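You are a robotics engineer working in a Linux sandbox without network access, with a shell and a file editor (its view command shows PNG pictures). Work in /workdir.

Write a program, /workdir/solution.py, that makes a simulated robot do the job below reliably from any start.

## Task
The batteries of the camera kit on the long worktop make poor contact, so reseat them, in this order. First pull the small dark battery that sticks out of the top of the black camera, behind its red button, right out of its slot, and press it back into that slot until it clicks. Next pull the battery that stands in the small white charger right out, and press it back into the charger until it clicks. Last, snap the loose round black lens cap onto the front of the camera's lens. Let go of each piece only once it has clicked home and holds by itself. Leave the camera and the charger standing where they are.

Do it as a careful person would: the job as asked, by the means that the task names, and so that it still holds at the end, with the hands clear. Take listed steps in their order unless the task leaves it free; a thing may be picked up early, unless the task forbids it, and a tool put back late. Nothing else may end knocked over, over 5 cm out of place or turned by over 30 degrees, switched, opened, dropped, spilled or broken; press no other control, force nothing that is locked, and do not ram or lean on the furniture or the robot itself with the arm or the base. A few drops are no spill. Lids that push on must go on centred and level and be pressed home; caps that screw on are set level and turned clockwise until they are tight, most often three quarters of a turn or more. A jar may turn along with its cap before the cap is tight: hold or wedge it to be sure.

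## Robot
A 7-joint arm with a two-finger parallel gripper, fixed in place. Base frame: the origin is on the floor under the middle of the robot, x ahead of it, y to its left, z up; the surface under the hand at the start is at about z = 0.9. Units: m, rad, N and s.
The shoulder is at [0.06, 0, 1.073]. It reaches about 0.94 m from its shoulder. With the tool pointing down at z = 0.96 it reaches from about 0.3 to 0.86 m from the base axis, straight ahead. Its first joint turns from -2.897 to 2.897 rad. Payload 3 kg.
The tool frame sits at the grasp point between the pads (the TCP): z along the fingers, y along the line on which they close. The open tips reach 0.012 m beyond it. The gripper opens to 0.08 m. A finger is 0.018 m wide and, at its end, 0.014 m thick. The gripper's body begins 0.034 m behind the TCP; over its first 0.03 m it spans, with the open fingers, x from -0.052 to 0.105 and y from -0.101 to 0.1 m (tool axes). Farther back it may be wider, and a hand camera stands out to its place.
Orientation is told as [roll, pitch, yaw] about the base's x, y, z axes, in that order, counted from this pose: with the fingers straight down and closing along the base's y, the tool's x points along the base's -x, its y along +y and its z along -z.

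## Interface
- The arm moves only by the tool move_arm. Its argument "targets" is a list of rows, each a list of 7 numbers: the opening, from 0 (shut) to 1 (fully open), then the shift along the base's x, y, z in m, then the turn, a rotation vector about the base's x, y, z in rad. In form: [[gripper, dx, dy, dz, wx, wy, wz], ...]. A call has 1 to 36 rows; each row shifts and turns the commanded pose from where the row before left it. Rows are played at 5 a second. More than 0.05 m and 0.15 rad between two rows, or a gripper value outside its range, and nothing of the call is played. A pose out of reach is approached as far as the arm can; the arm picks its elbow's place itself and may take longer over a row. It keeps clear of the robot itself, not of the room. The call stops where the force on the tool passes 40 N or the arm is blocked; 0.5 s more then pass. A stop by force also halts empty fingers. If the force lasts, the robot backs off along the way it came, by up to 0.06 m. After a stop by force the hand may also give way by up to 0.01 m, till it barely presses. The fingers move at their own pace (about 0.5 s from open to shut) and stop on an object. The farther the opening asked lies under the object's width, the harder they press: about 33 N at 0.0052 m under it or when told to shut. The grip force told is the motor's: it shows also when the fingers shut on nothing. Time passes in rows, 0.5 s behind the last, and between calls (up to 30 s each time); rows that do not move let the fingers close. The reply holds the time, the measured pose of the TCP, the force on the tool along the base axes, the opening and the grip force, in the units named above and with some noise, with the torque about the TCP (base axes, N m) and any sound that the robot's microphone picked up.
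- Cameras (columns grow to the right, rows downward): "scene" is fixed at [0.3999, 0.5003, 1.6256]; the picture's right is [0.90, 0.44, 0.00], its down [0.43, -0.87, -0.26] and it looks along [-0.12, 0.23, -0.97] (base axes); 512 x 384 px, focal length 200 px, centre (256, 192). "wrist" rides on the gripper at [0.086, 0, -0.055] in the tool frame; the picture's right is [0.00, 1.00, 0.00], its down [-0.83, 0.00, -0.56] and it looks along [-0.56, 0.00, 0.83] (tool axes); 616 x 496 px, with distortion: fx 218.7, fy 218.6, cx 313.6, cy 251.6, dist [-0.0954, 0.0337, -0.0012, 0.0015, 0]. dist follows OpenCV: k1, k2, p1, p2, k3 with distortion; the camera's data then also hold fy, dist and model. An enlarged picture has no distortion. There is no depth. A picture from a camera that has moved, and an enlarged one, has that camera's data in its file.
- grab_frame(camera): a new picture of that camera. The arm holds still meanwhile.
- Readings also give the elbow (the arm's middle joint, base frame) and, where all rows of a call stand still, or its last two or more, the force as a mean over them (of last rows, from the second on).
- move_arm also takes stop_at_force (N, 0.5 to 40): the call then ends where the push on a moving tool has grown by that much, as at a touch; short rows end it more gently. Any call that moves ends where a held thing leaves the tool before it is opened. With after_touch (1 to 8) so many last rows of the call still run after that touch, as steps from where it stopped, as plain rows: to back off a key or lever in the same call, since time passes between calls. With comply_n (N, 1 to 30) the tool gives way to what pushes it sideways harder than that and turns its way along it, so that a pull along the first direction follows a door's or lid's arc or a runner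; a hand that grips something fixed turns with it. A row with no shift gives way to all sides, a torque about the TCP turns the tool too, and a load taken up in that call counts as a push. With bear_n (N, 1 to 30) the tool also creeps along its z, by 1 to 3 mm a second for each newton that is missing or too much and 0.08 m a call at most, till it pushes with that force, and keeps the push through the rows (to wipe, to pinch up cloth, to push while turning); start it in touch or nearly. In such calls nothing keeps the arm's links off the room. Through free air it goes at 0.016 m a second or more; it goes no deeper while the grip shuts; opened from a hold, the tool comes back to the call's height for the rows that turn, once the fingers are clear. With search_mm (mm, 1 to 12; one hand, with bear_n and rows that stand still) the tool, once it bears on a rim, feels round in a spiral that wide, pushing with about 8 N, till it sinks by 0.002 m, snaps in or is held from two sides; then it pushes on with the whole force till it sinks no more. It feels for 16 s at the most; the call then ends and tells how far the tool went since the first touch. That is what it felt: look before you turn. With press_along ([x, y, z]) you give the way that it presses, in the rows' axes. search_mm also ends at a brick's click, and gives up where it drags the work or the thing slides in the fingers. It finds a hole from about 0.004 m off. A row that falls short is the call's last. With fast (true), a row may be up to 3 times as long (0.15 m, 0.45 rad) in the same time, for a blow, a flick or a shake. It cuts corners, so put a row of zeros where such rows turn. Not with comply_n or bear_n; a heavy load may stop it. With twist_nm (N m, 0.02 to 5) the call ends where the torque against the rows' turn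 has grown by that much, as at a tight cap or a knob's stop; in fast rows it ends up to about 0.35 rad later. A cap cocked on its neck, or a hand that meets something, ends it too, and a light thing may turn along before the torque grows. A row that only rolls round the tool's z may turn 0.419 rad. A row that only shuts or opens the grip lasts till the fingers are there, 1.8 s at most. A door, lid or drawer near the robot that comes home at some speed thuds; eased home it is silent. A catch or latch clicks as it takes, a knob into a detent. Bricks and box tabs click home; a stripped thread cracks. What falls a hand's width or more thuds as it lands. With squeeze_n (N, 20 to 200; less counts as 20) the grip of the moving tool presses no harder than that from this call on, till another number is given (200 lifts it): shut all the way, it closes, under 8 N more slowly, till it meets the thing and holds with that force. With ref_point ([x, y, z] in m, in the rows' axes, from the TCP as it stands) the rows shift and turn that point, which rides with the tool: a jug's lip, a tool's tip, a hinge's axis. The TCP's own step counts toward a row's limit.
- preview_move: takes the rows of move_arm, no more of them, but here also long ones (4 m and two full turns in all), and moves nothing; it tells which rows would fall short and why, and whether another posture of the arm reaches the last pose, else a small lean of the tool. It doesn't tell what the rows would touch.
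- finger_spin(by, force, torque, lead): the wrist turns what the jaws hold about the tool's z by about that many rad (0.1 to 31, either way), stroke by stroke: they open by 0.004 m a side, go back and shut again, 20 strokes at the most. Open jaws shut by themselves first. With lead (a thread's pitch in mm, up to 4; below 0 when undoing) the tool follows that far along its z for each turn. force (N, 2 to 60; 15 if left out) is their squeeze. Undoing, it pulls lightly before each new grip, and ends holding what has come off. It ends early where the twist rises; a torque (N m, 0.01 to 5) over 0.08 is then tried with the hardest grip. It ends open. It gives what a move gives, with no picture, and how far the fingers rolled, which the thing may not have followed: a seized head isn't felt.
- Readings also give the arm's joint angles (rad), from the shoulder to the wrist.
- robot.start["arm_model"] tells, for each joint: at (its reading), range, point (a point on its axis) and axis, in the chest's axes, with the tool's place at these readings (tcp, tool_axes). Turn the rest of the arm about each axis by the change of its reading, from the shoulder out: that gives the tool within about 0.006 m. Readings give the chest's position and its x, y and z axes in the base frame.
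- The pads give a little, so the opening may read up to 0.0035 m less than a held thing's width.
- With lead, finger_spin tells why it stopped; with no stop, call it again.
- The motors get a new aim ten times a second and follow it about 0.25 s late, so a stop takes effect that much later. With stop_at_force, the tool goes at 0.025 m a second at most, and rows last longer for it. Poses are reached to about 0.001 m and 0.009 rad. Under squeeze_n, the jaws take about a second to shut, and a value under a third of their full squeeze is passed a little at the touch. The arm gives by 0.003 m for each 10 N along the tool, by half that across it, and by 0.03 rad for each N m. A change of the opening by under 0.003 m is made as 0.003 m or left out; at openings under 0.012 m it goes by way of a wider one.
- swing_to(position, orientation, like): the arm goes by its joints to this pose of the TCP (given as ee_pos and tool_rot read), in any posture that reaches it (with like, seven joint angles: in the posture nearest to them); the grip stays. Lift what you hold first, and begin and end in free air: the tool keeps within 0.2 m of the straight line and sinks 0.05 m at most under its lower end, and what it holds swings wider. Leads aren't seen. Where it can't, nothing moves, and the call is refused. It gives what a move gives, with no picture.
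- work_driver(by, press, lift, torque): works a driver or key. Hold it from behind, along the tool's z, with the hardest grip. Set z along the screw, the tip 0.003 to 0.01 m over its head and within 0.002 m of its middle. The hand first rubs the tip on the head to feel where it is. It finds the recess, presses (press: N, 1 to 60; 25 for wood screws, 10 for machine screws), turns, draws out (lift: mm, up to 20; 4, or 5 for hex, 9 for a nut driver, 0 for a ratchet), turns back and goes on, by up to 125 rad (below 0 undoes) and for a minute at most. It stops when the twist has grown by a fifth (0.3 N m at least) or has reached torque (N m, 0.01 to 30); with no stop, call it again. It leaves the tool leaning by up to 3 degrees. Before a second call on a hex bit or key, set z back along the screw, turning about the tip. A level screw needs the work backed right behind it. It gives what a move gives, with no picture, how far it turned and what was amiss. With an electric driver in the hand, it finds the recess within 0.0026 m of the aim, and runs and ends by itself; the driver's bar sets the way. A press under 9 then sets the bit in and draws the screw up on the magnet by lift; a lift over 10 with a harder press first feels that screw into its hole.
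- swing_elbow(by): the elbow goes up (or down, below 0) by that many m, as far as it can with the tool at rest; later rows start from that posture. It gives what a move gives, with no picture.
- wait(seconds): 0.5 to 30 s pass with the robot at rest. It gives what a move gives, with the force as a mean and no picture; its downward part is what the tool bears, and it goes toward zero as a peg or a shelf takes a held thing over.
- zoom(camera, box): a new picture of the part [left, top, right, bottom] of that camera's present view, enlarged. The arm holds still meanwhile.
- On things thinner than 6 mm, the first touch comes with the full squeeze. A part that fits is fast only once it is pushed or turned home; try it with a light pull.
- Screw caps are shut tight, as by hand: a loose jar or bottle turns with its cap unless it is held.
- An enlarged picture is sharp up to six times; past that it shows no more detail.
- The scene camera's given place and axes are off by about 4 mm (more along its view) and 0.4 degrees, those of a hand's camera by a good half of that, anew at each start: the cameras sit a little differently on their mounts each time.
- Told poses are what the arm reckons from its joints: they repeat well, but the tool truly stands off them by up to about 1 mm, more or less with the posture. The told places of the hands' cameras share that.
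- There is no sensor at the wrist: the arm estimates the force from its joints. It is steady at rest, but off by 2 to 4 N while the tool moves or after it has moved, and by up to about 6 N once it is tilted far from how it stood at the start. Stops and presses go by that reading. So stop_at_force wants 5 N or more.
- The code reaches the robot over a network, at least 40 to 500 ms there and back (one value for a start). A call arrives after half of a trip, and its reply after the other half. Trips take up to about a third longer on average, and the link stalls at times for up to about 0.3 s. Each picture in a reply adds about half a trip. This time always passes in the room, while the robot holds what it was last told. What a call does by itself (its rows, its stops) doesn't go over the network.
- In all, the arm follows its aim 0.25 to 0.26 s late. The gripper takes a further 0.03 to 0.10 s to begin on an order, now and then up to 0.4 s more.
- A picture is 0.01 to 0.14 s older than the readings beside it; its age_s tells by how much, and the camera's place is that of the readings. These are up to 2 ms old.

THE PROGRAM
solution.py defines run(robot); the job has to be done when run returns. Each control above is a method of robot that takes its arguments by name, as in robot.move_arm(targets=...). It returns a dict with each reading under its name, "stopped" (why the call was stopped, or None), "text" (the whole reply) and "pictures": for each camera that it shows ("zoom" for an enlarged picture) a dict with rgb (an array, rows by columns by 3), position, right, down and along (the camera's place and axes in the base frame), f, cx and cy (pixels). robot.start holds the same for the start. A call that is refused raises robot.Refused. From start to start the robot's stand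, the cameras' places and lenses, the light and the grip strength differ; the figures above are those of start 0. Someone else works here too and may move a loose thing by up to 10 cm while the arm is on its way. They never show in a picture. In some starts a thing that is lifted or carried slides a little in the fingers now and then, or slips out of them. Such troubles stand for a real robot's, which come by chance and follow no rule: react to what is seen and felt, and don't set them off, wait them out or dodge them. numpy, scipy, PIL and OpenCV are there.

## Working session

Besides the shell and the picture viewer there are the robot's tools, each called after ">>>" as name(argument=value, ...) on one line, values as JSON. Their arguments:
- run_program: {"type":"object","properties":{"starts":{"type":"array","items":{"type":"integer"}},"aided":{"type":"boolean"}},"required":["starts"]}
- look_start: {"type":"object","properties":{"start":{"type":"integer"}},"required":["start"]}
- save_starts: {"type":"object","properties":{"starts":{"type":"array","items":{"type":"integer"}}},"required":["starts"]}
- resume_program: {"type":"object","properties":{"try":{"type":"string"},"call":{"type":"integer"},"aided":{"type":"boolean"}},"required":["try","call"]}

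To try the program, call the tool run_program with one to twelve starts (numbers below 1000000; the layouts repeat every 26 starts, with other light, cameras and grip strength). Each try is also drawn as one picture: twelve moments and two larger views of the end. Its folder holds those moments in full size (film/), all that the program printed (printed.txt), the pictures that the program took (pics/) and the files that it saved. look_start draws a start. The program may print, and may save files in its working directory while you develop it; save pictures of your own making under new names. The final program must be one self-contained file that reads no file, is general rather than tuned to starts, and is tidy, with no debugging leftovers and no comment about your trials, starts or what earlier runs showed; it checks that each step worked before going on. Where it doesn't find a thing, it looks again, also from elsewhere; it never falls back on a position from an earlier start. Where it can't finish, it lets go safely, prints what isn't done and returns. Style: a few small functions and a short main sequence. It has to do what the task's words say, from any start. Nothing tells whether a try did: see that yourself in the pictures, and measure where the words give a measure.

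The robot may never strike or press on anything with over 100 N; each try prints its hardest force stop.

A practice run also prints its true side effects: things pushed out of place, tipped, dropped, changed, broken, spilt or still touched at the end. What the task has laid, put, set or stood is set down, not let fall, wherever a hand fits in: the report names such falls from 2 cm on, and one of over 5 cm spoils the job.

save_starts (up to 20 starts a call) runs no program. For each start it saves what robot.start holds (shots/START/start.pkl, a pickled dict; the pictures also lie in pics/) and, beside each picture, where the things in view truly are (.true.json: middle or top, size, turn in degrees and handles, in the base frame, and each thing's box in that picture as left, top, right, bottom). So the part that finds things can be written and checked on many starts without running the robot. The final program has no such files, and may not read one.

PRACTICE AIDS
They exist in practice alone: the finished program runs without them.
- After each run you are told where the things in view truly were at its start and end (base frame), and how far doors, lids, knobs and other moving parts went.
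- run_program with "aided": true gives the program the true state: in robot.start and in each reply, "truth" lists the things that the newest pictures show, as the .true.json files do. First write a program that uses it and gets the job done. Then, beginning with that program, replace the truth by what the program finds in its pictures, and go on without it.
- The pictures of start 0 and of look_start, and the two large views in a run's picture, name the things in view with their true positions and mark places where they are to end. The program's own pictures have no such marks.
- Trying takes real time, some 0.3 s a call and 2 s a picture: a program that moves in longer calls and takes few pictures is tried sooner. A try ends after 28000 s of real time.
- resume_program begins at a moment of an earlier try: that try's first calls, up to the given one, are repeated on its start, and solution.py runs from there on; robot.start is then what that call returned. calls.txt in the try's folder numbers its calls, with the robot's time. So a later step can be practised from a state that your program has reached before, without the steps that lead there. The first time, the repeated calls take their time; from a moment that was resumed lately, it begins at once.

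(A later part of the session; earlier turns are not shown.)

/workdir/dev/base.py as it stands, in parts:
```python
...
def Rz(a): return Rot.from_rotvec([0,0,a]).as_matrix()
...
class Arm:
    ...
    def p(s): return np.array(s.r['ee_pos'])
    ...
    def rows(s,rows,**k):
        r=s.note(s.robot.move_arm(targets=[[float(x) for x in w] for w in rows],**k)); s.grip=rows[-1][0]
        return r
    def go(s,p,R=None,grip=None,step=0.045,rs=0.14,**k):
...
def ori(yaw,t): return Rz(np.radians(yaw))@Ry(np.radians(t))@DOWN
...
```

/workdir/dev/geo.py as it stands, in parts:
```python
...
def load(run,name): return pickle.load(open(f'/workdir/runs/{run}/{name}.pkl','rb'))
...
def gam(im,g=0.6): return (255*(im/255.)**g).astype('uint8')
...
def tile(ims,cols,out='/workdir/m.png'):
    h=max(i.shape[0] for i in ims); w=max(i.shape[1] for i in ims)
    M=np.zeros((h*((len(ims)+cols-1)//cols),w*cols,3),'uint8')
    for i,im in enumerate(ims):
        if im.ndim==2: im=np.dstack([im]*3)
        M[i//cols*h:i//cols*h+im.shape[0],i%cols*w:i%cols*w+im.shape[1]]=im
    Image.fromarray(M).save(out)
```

>>> resume_program(try="033_start0", call=36, aided=true)

```text
start 0: the program ran to its end; ended at 319 s after 270 calls; force stops 10, the hardest at 42 N; side effects: none; picture: runs/034_start0/film.png
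truly, at the start (base frame, m): camera middle [0.36, 0.626, 0.948], turned 0.0 degrees; battery charger middle [0.15, 0.676, 0.921], turned 0.0 degrees; lens focus ring middle [0.362, 0.582, 0.937], turned to 0.0 degrees (shut 0.0, open 90.0); shutter button middle [0.308, 0.599, 0.973], slid to -0.0 (shut 0.0, open 0.002); camera power button middle [0.308, 0.622, 0.973], slid to -0.0 (shut 0.0, open 0.002); camera battery middle [0.311, 0.649, 0.962], turned 0.0 degrees; mode dial middle [0.404, 0.637, 0.978], turned to 0.0 degrees (shut 0.0, open 200.0); spare battery middle [0.15, 0.682, 0.947], turned 0.0 degrees
truly, at the end (base frame, m): camera middle [0.361, 0.627, 0.948], turned 1.0 degrees; battery charger middle [0.152, 0.686, 0.921], turned 1.0 degrees; lens focus ring middle [0.364, 0.583, 0.937], turned to 0.0 degrees (shut 0.0, open 90.0); spare battery middle [0.152, 0.692, 0.948], turned 0.0 degrees; camera battery middle [0.312, 0.649, 0.963], turned 1.0 degrees; battery charger cord middle [0.168, 0.856, 0.934]; mode dial middle [0.405, 0.638, 0.978], turned to 0.0 degrees (shut 0.0, open 200.0); battery charger plug middle [0.18, 0.951, 1.07], turned 0.0 degrees; tea towel middle [-0.152, 0.69, 0.903], its own corners [[-0.266, 0.523, 0.901], [-0.261, 0.525, 0.903], [-0.262, 0.532, 0.904], [-0.262, 0.536, 0.906]], 27% lying open; kitchen roll middle [-0.098, 0.893, 1.181], turned 0.0 degrees; jar of corn flakes middle [0.152, 0.899, 1.342], turned 9.0 degrees; jar of coffee beans middle [0.04, 0.899, 1.342], turned 1.0 degrees; jar of chickpeas middle [0.264, 0.899, 1.342], turned 17.0 degrees
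truly, parts that move: lens focus ring turns from 0 (shut) to 90 (open) degrees: 0 at the start, 0 to 0 on the way, 0 at the end; shutter button slides from 0 (shut) to 2 (open) mm: -0 at the start, -0 to -0 on the way, -0 at the end; camera power button slides from 0 (shut) to 2 (open) mm: -0 at the start, -0 to -0 on the way, -0 at the end; mode dial turns from 0 (shut) to 200 (open) degrees: 0 at the start, 0 to 0 on the way, 0 at the end
0 0.04 0.009 0.0 z0 0.9552 [[], [], ['pop'], [], []] dz0.7 F[1.0, -3.5, 15.2] 0/1 host [0.15, 0.676, 0.921] 0.0 bat 0.953 t 1
     press 3 ['snap'] 14.1
0 0.06 0.009 0.0 z0 0.955 [['pop'], ['snap'], ['pop'], [], []] dz0.5 F[-3.0, -7.2, 14.9] 0/2 host [0.15, 0.676, 0.921] 0.0 bat 0.953 t 1
     press 4 ['snap'] 19.2
0 0.08 0.009 0.0 z0 0.9551 [['pop'], ['snap'], ['pop'], [], []] dz0.5 F[-1.1, -5.0, 14.7] 0/2 host [0.15, 0.673, 0.921] 0.0 bat 0.954 t 2
     press 4 ['snap'] 19.4
0 0.1 0.009 0.0 z0 0.955 [[], [], [], [], []] dz0.5 F[0.6, -8.4, 14.4] 0/4 host [0.15, 0.673, 0.921] 0.0 bat 0.954 t 1
     press 8 [] 3.8
0 0.14 0.009 0.0 z0 0.955 [[], [], [], [], []] dz1.0 F[1.4, -8.2, 16.6] 0/6 host [0.15, 0.674, 0.921] 0.0 bat 0.953 t 2
     press 6 ['snap'] 29.4
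0 -0.06 0.009 0.0 z0 0.9552 [[], [], [], [], []] dz0.2 F[1.3, -1.0, 13.9] 0/3 host [0.15, 0.673, 0.921] 0.0 bat 0.954 t 0
     press 6 ['snap'] 28.5
0 -0.1 0.009 0.0 z0 0.9554 [[], [], [], [], []] dz0.2 F[-0.5, 2.1, 12.9] 0/5 host [0.151, 0.672, 0.921] 0.0 bat 0.954 t 0
     press 8 [] 3.4
0 0.1 0.009 0.012 z0 0.955 [[], [], [], [], []] dz0.8 F[1.3, -5.2, 16.5] 0/5 host [0.15, 0.675, 0.921] 0.0 bat 0.954 t 1
     press 8 [] 3.3
0 -0.1 0.009 0.012 z0 0.9551 [[], [], [], [], []] dz0.6 F[1.1, -3.3, 15.7] 0/5 host [0.151, 0.675, 0.921] 0.0 bat 0.954 t 0
     press 8 [] 3.1
1 0.04 0.009 0.0 z0 0.9552 [[], [], [], [], []] dz0.3 F[3.1, -5.0, 15.3] 0/1 host [0.15, 0.677, 0.921] 0.0 bat 0.954 t 0
     press 8 [] 2.9
1 0.06 0.009 0.0 z0 0.9553 [[], [], [], [], []] dz0.6 F[2.1, -2.4, 15.6] 0/3 host [0.149, 0.679, 0.921] 1.0 bat 0.954 t 0
     press 8 [] 3.6
1 -0.04 0.009 0.0 z0 0.9552 [[], [], [], [], []] dz0.3 F[-1.0, -4.6, 15.1] 0/2 host [0.151, 0.681, 0.921] 0.0 bat 0.954 t 0
     press 8 [] 4.6
1 -0.06 0.009 0.0 z0 0.9552 [[], [], [], [], []] dz0.5 F[-1.9, -6.2, 15.7] 0/3 host [0.152, 0.682, 0.921] 0.0 bat 0.954 t 0
     press 8 [] 2.5
1 0.08 0.009 0.012 z0 0.9551 [[], [], [], [], []] dz0.8 F[1.1, -6.0, 15.8] 0/3 host [0.15, 0.683, 0.921] 1.0 bat 0.954 t 0
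     press 8 [] 3.7
1 -0.08 0.009 0.012 z0 0.9551 [[], [], [], [], []] dz0.8 F[1.7, -7.0, 16.2] 0/3 host [0.152, 0.685, 0.921] 0.0 bat 0.954 t 0
     press 8 [] 2.9
```

```bash
cd /workdir; cat > dev/lev.py <<'EOF'
def heard(r): return [l[7:].strip() for l in r['text'].split('\n') if 'heard' in l]
def lever(a,host,name,phi,th,sq=200,off=(0,0),push=0.009,lift=0.006):
    a.zb(a.p,0.04); log=[]
    def L(tag,r):
        if heard(r): log.append(tag+':'+','.join(heard(r)))
        return heard(r)
    t=a.truth[name]; yaw=a.truth[host]['yaw']; K=Rz(np.radians(yaw)); ax=K[:,0]; R=Rot.from_rotvec(ax*phi).as_matrix()@ori(yaw+90,0)
    top=np.array(t['centre'])+[0,0,0.02]+K@(OFF+[off[0]/1000,off[1]/1000-0.012*phi,0]); zb=t['centre'][2]
    L('go',a.go([top[0],top[1],RIM+0.005],R,grip=0.41))
    L('touch',a.rows([[0.41,0,0,-0.002,0,0,0]]*8,stop_at_force=6)); p0=a.p
    L('shut',a.rows([[0,0,0,0,0,0,0]]*3,squeeze_n=sq)); g=a.r['grasp_force']
    L('push',a.rows([[0,0,0,-push/3,0,0,0]]*3))
    n=int(np.ceil(abs(th)/0.025))
    L('tilt',a.rows([[0,0,0,0,*(ax*th/n)]]*n))
    L('unpush',a.rows([[0,0,0,(push+0.003)/2,0,0,0]]*2))
    L('level',a.rows([[0,0,0,lift-0.003,*(-ax*th)]]))
    h=a.truth[host]; b=a.truth[name]
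    L('down',a.rows([[0,0,0,-0.002,0,0,0]]*8,stop_at_force=6)); hs=heard(a.r); i=0
    if b['centre'][2]-h['centre'][2]>DZ+0.002:
        while not hs and i<7:
            hs=L(f'press{i+1}',a.rows([[0,0,0,-0.003,*(-ax*phi/2*(i in (2,3)))]])); i+=1
        F=a.r['force'][2]
        if i: L('unpress',a.rows([[0,0,0,0.003*i,0,0,0]]))
    else: F='host lifted'
    L('open',a.rows([[0.41,0,0,0,0,0,0]]*3)); L('rise',a.rows([[0.41,0,0,0.005,0,0,0]]))
    print(phi,th,sq,off,'z0',p0[2],zb,g,*log,F,'host',a.truth[host]['centre'],a.truth[host]['yaw'])
    if not log[-1].endswith('snap'):
        top=np.array(a.truth[name]['centre'])+[0,0,0.02]
        a.go(top+[0,0,0.02],ori(yaw+90,0)); a.rows([[0.1,0,0,0,0,0,0]]*3); r=a.rows([[0.1,0,0,-0.002,0,0,0]]*10,stop_at_force=16); print('   top press',heard(r),a.p[2])
        a.go(top+[0,0,0.02]); a.rows([[0.41,0,0,0,0,0,0]]*3)
def run(robot):
    a=Arm(robot)
    for t in TR: lever(a,HOST,NAME,*t)
EOF
cat dev/base.py dev/lev.py > solution.py; cat >> solution.py <<'EOF'
HOST,NAME,RIM,DZ,OFF='battery charger','spare battery',0.955,0.026,np.array([0.0003,0,0])
TR=[(0,0.06),(0,0.06),(0,0.06),(0,0.06),(0,0.06,40),(0,0.06,40),(0,0.06,40),(0,0.06,40,(1,0)),(0.05,0.06,40),(0.05,0.06,40),(0.05,0.08,40,(-1,1)),(0.05,0.08,40,(0,-1)),(0,-0.06,40),(0,-0.08,40),(-0.05,-0.06,40),(-0.05,-0.08,40)]
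EOF
```

```text
(no output)
```

>>> resume_program(try="033_start0", call=36, aided=true)

```text
start 0: the program ran to its end; ended at 325 s after 265 calls; force stops 0; side effects: none; picture: runs/035_start0/film.png
truly, at the start (base frame, m): camera middle [0.36, 0.626, 0.948], turned 0.0 degrees; battery charger middle [0.15, 0.676, 0.921], turned 0.0 degrees; lens focus ring middle [0.362, 0.582, 0.937], turned to 0.0 degrees (shut 0.0, open 90.0); shutter button middle [0.308, 0.599, 0.973], slid to -0.0 (shut 0.0, open 0.002); camera power button middle [0.308, 0.622, 0.973], slid to -0.0 (shut 0.0, open 0.002); camera battery middle [0.311, 0.649, 0.962], turned 0.0 degrees; mode dial middle [0.404, 0.637, 0.978], turned to 0.0 degrees (shut 0.0, open 200.0); spare battery middle [0.15, 0.682, 0.947], turned 0.0 degrees
truly, at the end (base frame, m): camera middle [0.361, 0.627, 0.948], turned 1.0 degrees; battery charger middle [0.15, 0.669, 0.921], turned 0.0 degrees; lens focus ring middle [0.364, 0.583, 0.937], turned to 0.0 degrees (shut 0.0, open 90.0); spare battery middle [0.15, 0.676, 0.948], turned 0.0 degrees; camera battery middle [0.312, 0.649, 0.963], turned 1.0 degrees; battery charger cord middle [0.169, 0.845, 0.935]; mode dial middle [0.405, 0.638, 0.978], turned to 0.0 degrees (shut 0.0, open 200.0); battery charger plug middle [0.18, 0.951, 1.07], turned 0.0 degrees; tea towel middle [-0.152, 0.69, 0.903], its own corners [[-0.266, 0.523, 0.901], [-0.261, 0.525, 0.903], [-0.262, 0.532, 0.904], [-0.262, 0.536, 0.906]], 27% lying open; kitchen roll middle [-0.098, 0.893, 1.181], turned 0.0 degrees; jar of corn flakes middle [0.152, 0.899, 1.342], turned 9.0 degrees; jar of coffee beans middle [0.04, 0.899, 1.342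], turned 1.0 degrees; jar of chickpeas middle [0.264, 0.899, 1.342], turned 17.0 degrees
truly, parts that move: lens focus ring turns from 0 (shut) to 90 (open) degrees: 0 at the start, 0 to 0 on the way, 0 at the end; shutter button slides from 0 (shut) to 2 (open) mm: -0 at the start, -0 to -0 on the way, -0 at the end; camera power button slides from 0 (shut) to 2 (open) mm: -0 at the start, -0 to -0 on the way, -0 at the end; mode dial turns from 0 (shut) to 200 (open) degrees: 0 at the start, 0 to 0 on the way, 0 at the end
0 0.06 200 (0, 0) z0 0.9552 0.947 32.7 tilt:pop press3:snap 13.3 host [0.15, 0.675, 0.921] 0.0
0 0.06 200 (0, 0) z0 0.9551 0.948 33.5 shut:pop push:snap tilt:pop press4:snap 18.7 host [0.15, 0.674, 0.921] 0.0
0 0.06 200 (0, 0) z0 0.9552 0.948 33.4 tilt:pop press3:snap unpress:pop 13.2 host [0.15, 0.674, 0.921] 0.0
   top press ['snap'] 0.9797
0 0.06 200 (0, 0) z0 0.9551 0.948 33.4 tilt:pop press3:snap 13.5 host [0.15, 0.673, 0.921] 0.0
0 0.06 40 (0, 0) z0 0.9551 0.948 33.0 tilt:pop press3:snap 13.9 host [0.15, 0.673, 0.921] 0.0
0 0.06 40 (0, 0) z0 0.9551 0.948 32.9 shut:pop push:snap tilt:pop press3:snap 13.6 host [0.15, 0.672, 0.921] 0.0
0 0.06 40 (0, 0) z0 0.9551 0.948 33.3 push:pop host lifted host [0.149, 0.673, 0.921] 0.0
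   top press ['snap'] 0.9798
0 0.06 40 (1, 0) z0 0.9551 0.948 32.8 tilt:pop press4:snap 19.2 host [0.15, 0.672, 0.921] 0.0
0.05 0.06 40 (0, 0) z0 0.9556 0.948 33.0 tilt:pop press5:snap 22.7 host [0.15, 0.672, 0.921] 0.0
0.05 0.06 40 (0, 0) z0 0.9553 0.948 33.3 tilt:pop press5:snap 24.3 host [0.15, 0.671, 0.921] 0.0
0.05 0.08 40 (-1, 1) z0 0.9555 0.948 33.9 tilt:pop 33.6 host [0.149, 0.67, 0.921] 0.0
   top press ['snap'] 0.98
0.05 0.08 40 (0, -1) z0 0.9555 0.948 32.9 tilt:pop press6:snap 27.9 host [0.15, 0.668, 0.921] 0.0
0 -0.06 40 (0, 0) z0 0.9551 0.948 32.7 shut:pop push:snap unpush:pop press3:snap 15.2 host [0.15, 0.668, 0.921] 0.0
0 -0.08 40 (0, 0) z0 0.9549 0.948 33.3 shut:pop push:snap unpush:pop host lifted host [0.15, 0.668, 0.921] 0.0
   top press ['snap'] 0.9799
-0.05 -0.06 40 (0, 0) z0 0.9555 0.948 32.6 shut:pop push:snap host lifted host [0.15, 0.669, 0.921] 0.0
-0.05 -0.08 40 (0, 0) z0 0.9555 0.948 32.8 unpush:pop press5:snap 24.4 host [0.15, 0.669, 0.921] 0.0
```

```bash
cd /workdir; cat > /tmp/v.py <<'EOF'
import sys; sys.path.insert(0,'dev')
from geo import *
ims=[gam(load('013_start0',n)['rgb'],0.7) for n in ['grip','held','held2','held3']]+[gam(load('033_start0',n)['rgb'],0.7) for n in ['camerabattery']]+[gam(load('009_start0','fing80')['rgb'],0.7)]
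tile(ims,3)
EOF
python3 /tmp/v.py; python3 - <<'EOF'
import json,glob
for s in range(26):
    d=json.load(open(sorted(glob.glob(f'/workdir/shots/{s}/pics/*scene*.true.json'))[0]))
    d=d if isinstance(d,list) else d.get('things',d)
    print(s,[(t['name'][:6],t.get('centre'),t.get('yaw')) for t in d if t['name'] in('camera','lens cap','battery charger')]) if s<6 else 0
EOF
```

```text
0 [('camera', [0.36, 0.626, 0.948], 0.0), ('batter', [0.15, 0.676, 0.921], 0.0)]
1 [('camera', [0.676, -0.36, 0.948], -90.0), ('batter', [0.726, -0.15, 0.921], -90.0), ('lens c', [0.5, -0.55, 0.905], -90.0)]
2 [('camera', [0.31, 0.726, 0.948], 0.0), ('batter', [0.1, 0.776, 0.921], 0.0)]
3 [('camera', [0.31, 0.676, 0.948], 0.0), ('batter', [0.1, 0.726, 0.921], 0.0), ('lens c', [0.5, 0.5, 0.905], 0.0)]
4 [('camera', [0.36, 0.626, 0.948], 0.0), ('batter', [0.15, 0.676, 0.921], 0.0)]
5 [('camera', [0.676, -0.36, 0.948], -90.0), ('batter', [0.726, -0.15, 0.921], -90.0)]
```

View /workdir/m.png

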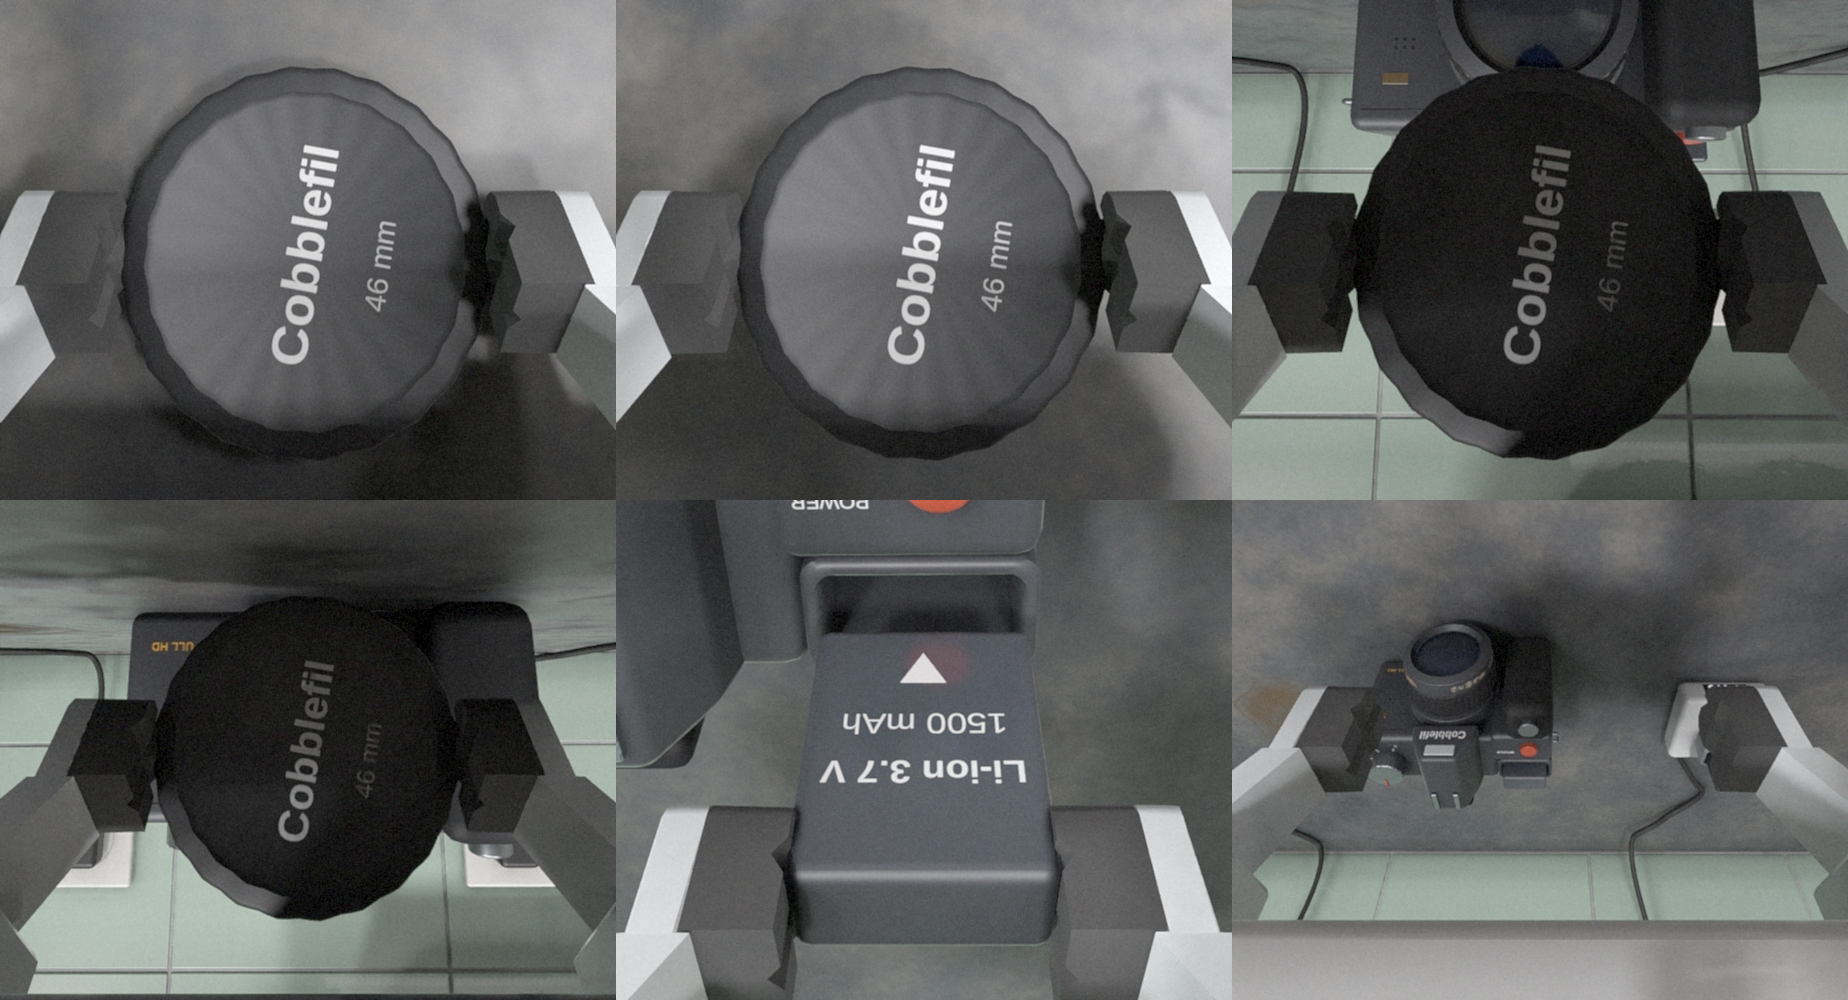

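```bash
cd /workdir; df -h . | tail -1; du -sh runs; ls runs/033_start0/pics | head; cat runs/033_start0/pics/$(ls runs/033_start0/pics | grep 'zoom.json' | head -1); cat dev/cal2.py | head -60; python3 - <<'EOF'
import pickle
s=pickle.load(open('/workdir/shots/0/start.pkl','rb'))
print(s.keys()); print(s['arm_model']); print({k:(v if k!='rgb' else 0) for k,v in s['pictures']['wrist'].items()})
EOF
```

```text
/dev/vda        252G  2.0G   80G   3% /
441M	runs
000_scene.json
000_scene.png
000_wrist.json
000_wrist.png
002_wrist.json
002_wrist.png
007_zoom.json
007_zoom.png
018_zoom.json
018_zoom.png
{"position": [0.3118, 0.5631, 1.0533], "right": [-1.0, 0.0024, 0.0036], "down": [0.004, 0.8264, 0.5631], "along": [-0.0017, 0.5631, -0.8264], "f": 787.3, "cx": 307.3, "cy": 22.3, "age_s": 0.028}from geo import *
run='009_start0'
feats=[([0.3245,0.627,0.972],0.015,0.005,'cam',[0,1,3,4,5,6,7],1),
 ([0.139,0.653,0.925],0.022,0.007,'chg',[0,1,2,3,4],-1),([0.161,0.653,0.925],0.022,0.007,'chg',[0,1,2,3,4],-1),
 ([0.54,0.450,0.9085],0.02,0.009,'cap',[0,2,3],1),([0.56,0.450,0.9085],0.02,0.009,'cap',[0,2,3],1)]
res=0.0001
obs=[]
for j,(O,w,h,pre,ks,s) in enumerate(feats):
    O=np.array(O)
    T=rect(load(run,f'{pre}{ks[0]}'),O,[1,0,0],[0,-1,0],w,h,res).mean(2).astype('f4')
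    for k in ks:
        pic=load(run,f'{pre}{k}')
        I=rect(pic,O,[1,0,0],[0,-1,0],w+0.008,h+0.008,res).mean(2).astype('f4')
        m=cv2.matchTemplate(I,T,cv2.TM_CCOEFF_NORMED); y,x=np.unravel_index(m.argmax(),m.shape)
        P=O+[(x-40)*res,-(y-40)*res,0]; print(j,k,round(m.max(),2),(P-O)*1000)
        obs.append((j,pic,project(pic,P)))
def f(x):
    e=x[:6]; X=x[6:].reshape(-1,3)
    r=[(project(corr(p,e),X[j])-uv)/p['f']*0.18/0.0003 for j,p,uv in obs]
    return np.concatenate(r+[e[:3]/0.002,e[3:]/0.004,[(X[3,2]-0.909)/0.0005,(X[4,2]-X[3,2])/1e-4,(X[2,2]-X[1,2])/1e-4]])
x0=np.r_[np.zeros(6),np.ravel([t[0] for t in feats])]
s=least_squares(f,x0,x_scale=0.001); print(s.x[:6]*1000); print(s.x[6:].reshape(-1,3)); print(np.round(f(s.x)*0.3,2))
np.save('e009.npy',s.x[:6])
e=s.x[:6]
ims=[]
for k,z in ((1,0.972),(7,0.972),(1,0.982),(1,0.996)):
    ims.append(grid(gam(rect(corr(load(run,f'cam{k}'),e),[0.36,0.62,z],[1,0,0],[0,-1,0],0.16,0.12,0.00016)),0.16,0.12,0.00016,O=(0.36,0.62)))
tile(ims,2)
dict_keys(['stopped', 'text', 'clock', 'ee_pos', 'tool_rot', 'force', 'moment', 'opening', 'grasp_force', 'joint angles', 'elbow', 'chest position', 'chest axes', 'pictures', 'arm_model'])
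{'at': [1.08036, -0.36687, 0.03718, 2.00556, 0.01326, 1.5029, 1.11474], 'range': [[-2.86234, 2.86234], [-1.72788, 1.72788], [-2.86234, 2.86234], [0.10472, 3.03687], [-2.86234, 2.86234], [-0.57596, 3.12414], [-3.64774, 2.07694]], 'point': [[0.06, 0.0, 0.0], [0.06, 0.0, 0.0], [0.0066, -0.1, 0.295], [0.0401, -0.0307, 0.3245], [0.2106, 0.3187, 0.3807], [0.2106, 0.3187, 0.3807], [0.2494, 0.3977, 0.2737]], 'axis': [[0.0, 0.0, 1.0], [-0.8821, 0.471, 0.0], [-0.169, -0.3165, 0.9334], [-0.8978, 0.4402, -0.0133], [0.44, 0.8954, -0.0681], [-0.8975, 0.441, -0.0001], [0.0, -0.0002, -1.0]], 'slides': [False, False, False, False, False, False, False], 'tcp': [0.2494, 0.3976, 0.1737], 'tool_axes': [[-1.0, 0.0006, 0.0], [0.0006, 1.0, -0.0002], [0.0, -0.0002, -1.0]]}
{'position': array([0.1644, 0.3976, 1.3025]), 'right': array([1.e-04, 1.e+00, 4.e-04]), 'down': array([ 8.268e-01, -3.000e-04,  5.625e-01]), 'along': array([ 5.625e-01,  3.000e-04, -8.268e-01]), 'f': 218.7, 'cx': 313.6, 'cy': 251.6, 'fy': 218.6, 'dist': array([-0.0954,  0.0337, -0.0012,  0.0015,  0.    ]), 'model': 'radial', 'age_s': 0.048, 'rgb': 0}
```

```bash
cd /workdir; cat > /tmp/v.py <<'EOF'
import sys; sys.path.insert(0,'dev')
from geo import *
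ims=[gam(load('009_start0',n)['rgb'],0.8) for n in ['chg0','chg1','chg2','cam0','cam2','cap0']]
tile(ims,3)
EOF
python3 /tmp/v.py
```

```text
(no output)
```

View /workdir/m.png

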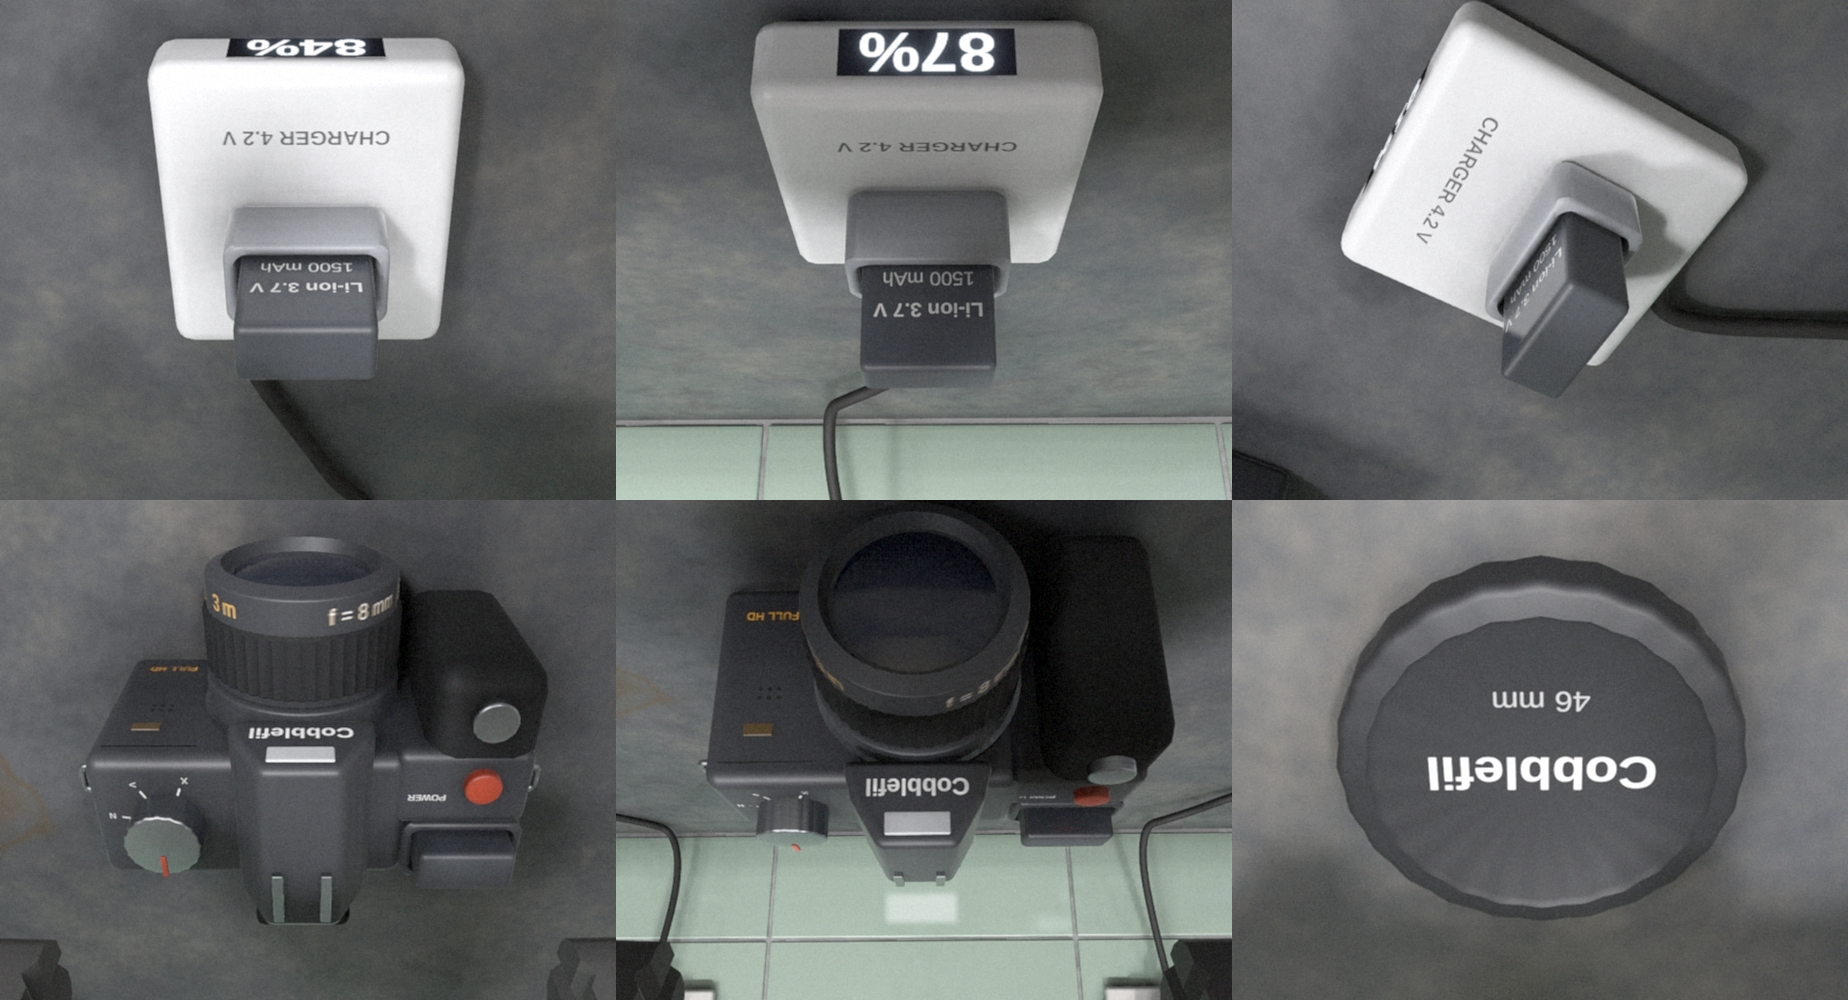

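```bash
cd /workdir; mkdir -p v1; cat > v1/a.py <<'EOF'
import pickle
import cv2
import numpy as np
from scipy.optimize import least_squares
from scipy.spatial.transform import Rotation as Rot

UP = np.array([0.0, 0.0, 1.0])
DOWN = np.diag([-1.0, 1.0, -1.0])
TABLE = 0.9
CORNER = np.array([-0.009, 0.0, 0.012])
BATTERY_OPEN = 0.41


class Failed(Exception):
    pass


def turn(vector):
    return Rot.from_rotvec(vector).as_matrix()


def hand(yaw, lean=0.0):
    return turn(UP * yaw) @ turn([0, lean, 0]) @ DOWN


def project(pic, points):
    d = np.asarray(points) - pic['position']
    z = d @ pic['along']
    x, y = d @ pic['right'] / z, d @ pic['down'] / z
    if pic.get('dist') is not None:
        k1, k2, p1, p2, k3 = pic['dist']
        r2 = x * x + y * y
        k = 1 + r2 * (k1 + r2 * (k2 + r2 * k3))
        x, y = (x * k + 2 * p1 * x * y + p2 * (r2 + 2 * x * x),
                y * k + p1 * (r2 + 2 * y * y) + 2 * p2 * x * y)
    return np.stack([pic['cx'] + pic['f'] * x, pic['cy'] + pic.get('fy', pic['f']) * y], -1)


class Arm:
    def __init__(self, robot):
        self.robot, self.state = robot, robot.start
        self.grip = 1.0 if robot.start['grasp_force'] < 5 else 0.0
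        self.latched = True
        self.aim_p, self.aim_R = self.p, self.R
        self.truth, self.log, self.n = {}, [], 0
        self.note(robot.start)
        pic = (robot.start.get('pictures') or {}).get('wrist') or self.note(robot.grab_frame(camera='wrist'))['pictures']['wrist']
        self.lens = dict(pic, dist=None, position=self.R.T @ (pic['position'] - self.p),
                         **{k: self.R.T @ pic[k] for k in ('right', 'down', 'along')})

    def note(self, r):
        for t in r.get('truth') or []:
            self.truth[t['name']] = t
        return r

    @property
    def p(self):
        return np.array(self.state['ee_pos'])

    @property
    def R(self):
        return Rot.from_euler('xyz', self.state['tool_rot']).as_matrix() @ DOWN

    def shift(self, d=(0, 0, 0), w=(0, 0, 0), rows=1, grip=None, tag='', **options):
        self.grip = self.grip if grip is None else grip
        row = [float(x) for x in (self.grip, *np.divide(d, rows), *np.divide(w, rows))]
        self.aim_p, self.aim_R = self.aim_p + d, turn(w) @ self.aim_R
        for done in range(0, rows, 36):
            self.state = self.note(self.robot.move_arm(targets=[row] * min(36, rows - done), **options))
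            for line in self.state['text'].split('\n'):
                if line.startswith('heard'):
                    self.log.append(tag + ':' + line[7:].strip())
                    for word in line.replace(',', ' ').split():
                        self.latched = {'snap': True, 'pop': False}.get(word, self.latched)
                if 'reach' in line: self.log.append(tag + ':' + line[:90])
            if self.state['stopped']:
                if 'changed by as much' not in self.state['stopped']: self.log.append(tag + ':' + self.state['stopped'][:90])
                self.aim_p, self.aim_R = self.p, self.R
                return False
        return True

    def move(self, p, R=None, step=0.04, **options):
        d = p - self.aim_p
        w = np.zeros(3) if R is None else Rot.from_matrix(R @ self.aim_R.T).as_rotvec()
        rows = int(max(np.linalg.norm(d) / step, np.linalg.norm(w) / (3.5 * step))) + 1
        return self.shift(d, w, rows, **options)

    def touch(self, depth):
        return not self.shift(-UP * depth, rows=int(depth / 0.002) + 1, stop_at_force=6, tag='touch')

    def save(self, pic, tag):
        self.n += 1
        pickle.dump(dict(pic, p=self.p, R=self.R, opening=self.state['opening'], truth=dict(self.truth)), open(f'{self.n:03d}_{tag}.pkl', 'wb'))
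        return pic

    def view(self, tag):
        return self.save(self.note(self.robot.grab_frame(camera='wrist'))['pictures']['wrist'], tag)

    def zoom(self, point, radius, tag):
        local = self.R.T @ (point - self.p)
        u, v = project(self.lens, local)
        height, width = self.lens['rgb'].shape[:2]
        w = np.clip(radius * self.lens['f'] / np.linalg.norm(local - self.lens['position']), width / 12, width / 2)
        h = w * height / width
        u, v = np.clip(u, w, width - w), np.clip(v, h, height - h)
        box = [int(u - w), int(v - h), int(u + w), int(v + h)]
        return self.save(self.note(self.robot.zoom(camera='wrist', box=box))['pictures']['zoom'], tag)

    def tr(self, *names):
        return ' | '.join(f"{n[:8]} {self.truth[n]['centre']} y{self.truth[n].get('yaw')} t{self.truth[n].get('tilt')}" for n in names if n in self.truth)

    def say(self, *a):
        print(*a, *self.log); self.log = []


def true_pose(arm, name):
    t = arm.truth[name]
    return np.array(t['centre']), np.radians(t['yaw'])


def reseat(arm, host, name, rim, lift):
    top, _ = true_pose(arm, name)
    _, yaw = true_pose(arm, host)
    K = turn(UP * yaw); u = K[:, 0]; R = hand(yaw + np.pi / 2)
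    top = top + 0.02 * UP + 0.0003 * u
    for attempt in range(4):
        arm.move(top + 0.05 * UP, R, grip=BATTERY_OPEN)
        arm.move(top + 0.017 * UP, R, step=0.02)
        arm.shift(top + 0.017 * UP - arm.p)
        arm.touch(0.045)
        seat = arm.p
        arm.latched = True
        arm.shift(rows=3, grip=0, tag='shut')
        arm.zoom(top - 0.02 * UP - 0.015 * K[:, 1], 0.05, 'grip')
        arm.shift(-0.009 * UP, rows=3, tag='push')
        tilt = 0
        while tilt < 0.1 and (arm.latched or tilt == 0):
            arm.shift(w=0.02 * u, tag='tilt'); tilt += 0.02
        arm.shift(w=0.02 * u, tag='more'); tilt += 0.02
        arm.shift(0.012 * UP, rows=2, tag='unpush')
        arm.shift(0.005 * UP, -tilt * u, tag='level')
        arm.zoom(top - 0.02 * UP - 0.015 * K[:, 1], 0.05, 'lift')
        gap = arm.truth[name]['centre'][2] - arm.truth[host]['centre'][2]
        arm.say('lever', round(seat[2] - 0.012 - rim, 4), round(tilt, 2), arm.tr(host, name))
        if gap > top[2] - 0.02 - (0.948 if host == 'camera' else 0.921) + 0.004:
            break
        arm.touch(0.015)
        arm.shift(rows=3, grip=BATTERY_OPEN, tag='open')
        arm.shift(0.04 * UP, rows=3, tag='rise')
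    arm.shift(lift * UP - (arm.p - seat), rows=7, tag='out')
    arm.zoom(arm.p - 0.03 * UP, 0.045, 'out')
    arm.say('out', arm.p, arm.state['opening'], arm.tr(host, name))
    arm.shift(-(lift - (0.035 if host == 'camera' else 0.021)) * UP, rows=3, tag='near')
    arm.shift((seat - arm.p) * [1, 1, 0])
    arm.touch(0.045)
    dz = arm.p[2] - seat[2]
    pressed = 0
    while not arm.latched and pressed < 0.02:
        arm.shift(-0.003 * UP, tag='press'); pressed += 0.003
    F = arm.state['force'][2]
    arm.shift(max(0, pressed - 0.002) * UP, tag='unpress')
    arm.shift(rows=3, grip=BATTERY_OPEN, tag='open')
    arm.shift(0.04 * UP, rows=4, tag='rise')
    arm.say('in', round(dz, 4), round(pressed, 3), F, 'LATCHED' if arm.latched else 'LOOSE', arm.tr(host, name))
    arm.shift(0.04 * UP, tag='rise')


def run(robot):
    arm = Arm(robot)
    arm.save(robot.start['pictures']['wrist'], 'start'); arm.save(robot.start['pictures']['scene'], 'scene')
    arm.say('start', arm.tr('camera', 'battery charger', 'lens cap'))
    c, yaw = true_pose(arm, 'camera'); K = turn(UP * yaw)
    arm.move(c + K @ [-0.03, -0.12, 0.17], hand(yaw + np.pi / 2), grip=1)
    arm.view('over')
    arm.say('over', arm.tr('camera', 'battery charger', 'lens cap'))
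    c, yaw = true_pose(arm, 'camera'); K = turn(UP * yaw)
    for roll in (0, -55, 55):
        arm.move(c + K @ [0, 0, 0.105], hand(yaw + np.radians(90 + roll)))
        arm.zoom(c + 0.03 * UP, 0.075, 'cam')
    arm.say('cam', arm.tr('camera', 'battery charger', 'lens cap'))
    reseat(arm, 'camera', 'camera battery', 0.972, 0.055)
    c, yaw = true_pose(arm, 'battery charger'); K = turn(UP * yaw)
    arm.move(c + K @ [0, 0.02, 0.13], hand(yaw + np.pi / 2), grip=1)
    arm.zoom(c, 0.075, 'chg')
    c, yaw = true_pose(arm, 'battery charger'); K = turn(UP * yaw)
    arm.move(c + K @ [0, 0.06, 0.11], hand(yaw + np.pi / 2), grip=1)
    arm.zoom(c, 0.075, 'chg')
    reseat(arm, 'battery charger', 'spare battery', 0.943, 0.045)
    c, yaw = true_pose(arm, 'camera'); K = turn(UP * yaw)
    arm.move(c + K @ [-0.1, -0.05, 0.15], hand(yaw + np.pi / 2), grip=1)
    arm.move(c + K @ [0.08, -0.1, 0.2], hand(yaw + np.pi / 2), grip=1)
    arm.view('over2')
    arm.say('over2', arm.tr('camera', 'lens cap'))
    cap, _ = true_pose(arm, 'lens cap')
    pick = np.arctan2(cap[1], cap[0]) + np.radians(165)
    arm.move(np.array([*cap[:2], 1.08]), hand(pick - 0.6))
    arm.move(np.array([*cap[:2], 1.0]), hand(pick, 0.3))
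    arm.view('capwide'); arm.zoom(cap, 0.06, 'cap')
    cap, _ = true_pose(arm, 'lens cap'); cap[2] = TABLE
    R = hand(pick, np.radians(48)); P = cap - R @ CORNER
    arm.move(P + 0.04 * UP, R, grip=0.95)
    arm.zoom(cap, 0.05, 'capnear')
    arm.move(P + 0.006 * UP, R)
    arm.touch(0.02)
    arm.shift(rows=4, grip=0, tag='shut')
    arm.zoom(cap, 0.05, 'capgrip')
    arm.say('capgrip', arm.p - P, arm.state['opening'], arm.tr('lens cap'), arm.state['joint angles'])
    held = arm.R.T @ (cap - arm.p); Rg = arm.R; normal = Rg.T @ -UP
    inhand = lambda: (np.round(1000 * (arm.R.T @ (np.array(arm.truth['lens cap']['centre']) - arm.p) - held), 1), round(np.degrees(np.arccos(-(arm.R @ normal)[2]))), arm.truth['lens cap']['tilt'])
    arm.shift(0.08 * UP, rows=4, tag='lift')
    for attempt in range(4):
        c, yaw = true_pose(arm, 'camera'); K = turn(UP * yaw); n = K[:, 1]
        R = hand(yaw + np.pi / 2, np.radians(-42))
        P = c + K @ [0.002, -0.0665, -0.011] - R @ held
        arm.move(P - 0.03 * n + 0.16 * UP, R, step=0.025, tag='carry')
        arm.zoom(c + 0.035 * UP, 0.075, 'front'); arm.zoom(arm.p + arm.R @ held, 0.045, 'held')
        arm.say('front', *inhand(), arm.state['joint angles'])
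        if arm.state['opening'] < 0.04: return
        c, yaw = true_pose(arm, 'camera'); K = turn(UP * yaw); n = K[:, 1]
        R = hand(yaw + np.pi / 2, np.radians(-42))
        arm.move(P - 0.075 * n, R, step=0.025, tag='down')
        arm.move(P - 0.048 * n, R, step=0.025, tag='fwd')
        arm.zoom(arm.p + arm.R @ held, 0.045, 'low')
        P = c + K @ [0.002, -0.0665, -0.011] - R @ arm.R.T @ (np.array(arm.truth['lens cap']['centre']) - arm.p)
        d = P - arm.p; k = 1 + 0.012 / np.linalg.norm(d)
        arm.say('low', *inhand(), np.round(K.T @ d, 4))
        arm.latched = False
        arm.shift(d * k, Rot.from_matrix(R @ arm.R.T).as_rotvec(), fast=True, tag='tap')
        arm.say('tap', arm.tr('camera'))
        if arm.latched:
            arm.shift(0.001 * UP, tag='ease'); back = (np.array(arm.truth['camera']['centre']) - c) @ n
            arm.shift(-n * back, rows=6, tag='back')
            if arm.latched: break
        arm.shift(-n * 0.03, rows=3, tag='off')
    arm.shift(rows=3, grip=0.9, tag='open')
    arm.shift(-n * 0.04, rows=3, tag='away')
    arm.shift(0.15 * UP, rows=4, tag='away')
    arm.zoom(c, 0.09, 'end')
    arm.say('END', arm.latched, arm.tr('camera', 'lens cap'))
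EOF
cp v1/a.py solution.py
```

```text
(no output)
```

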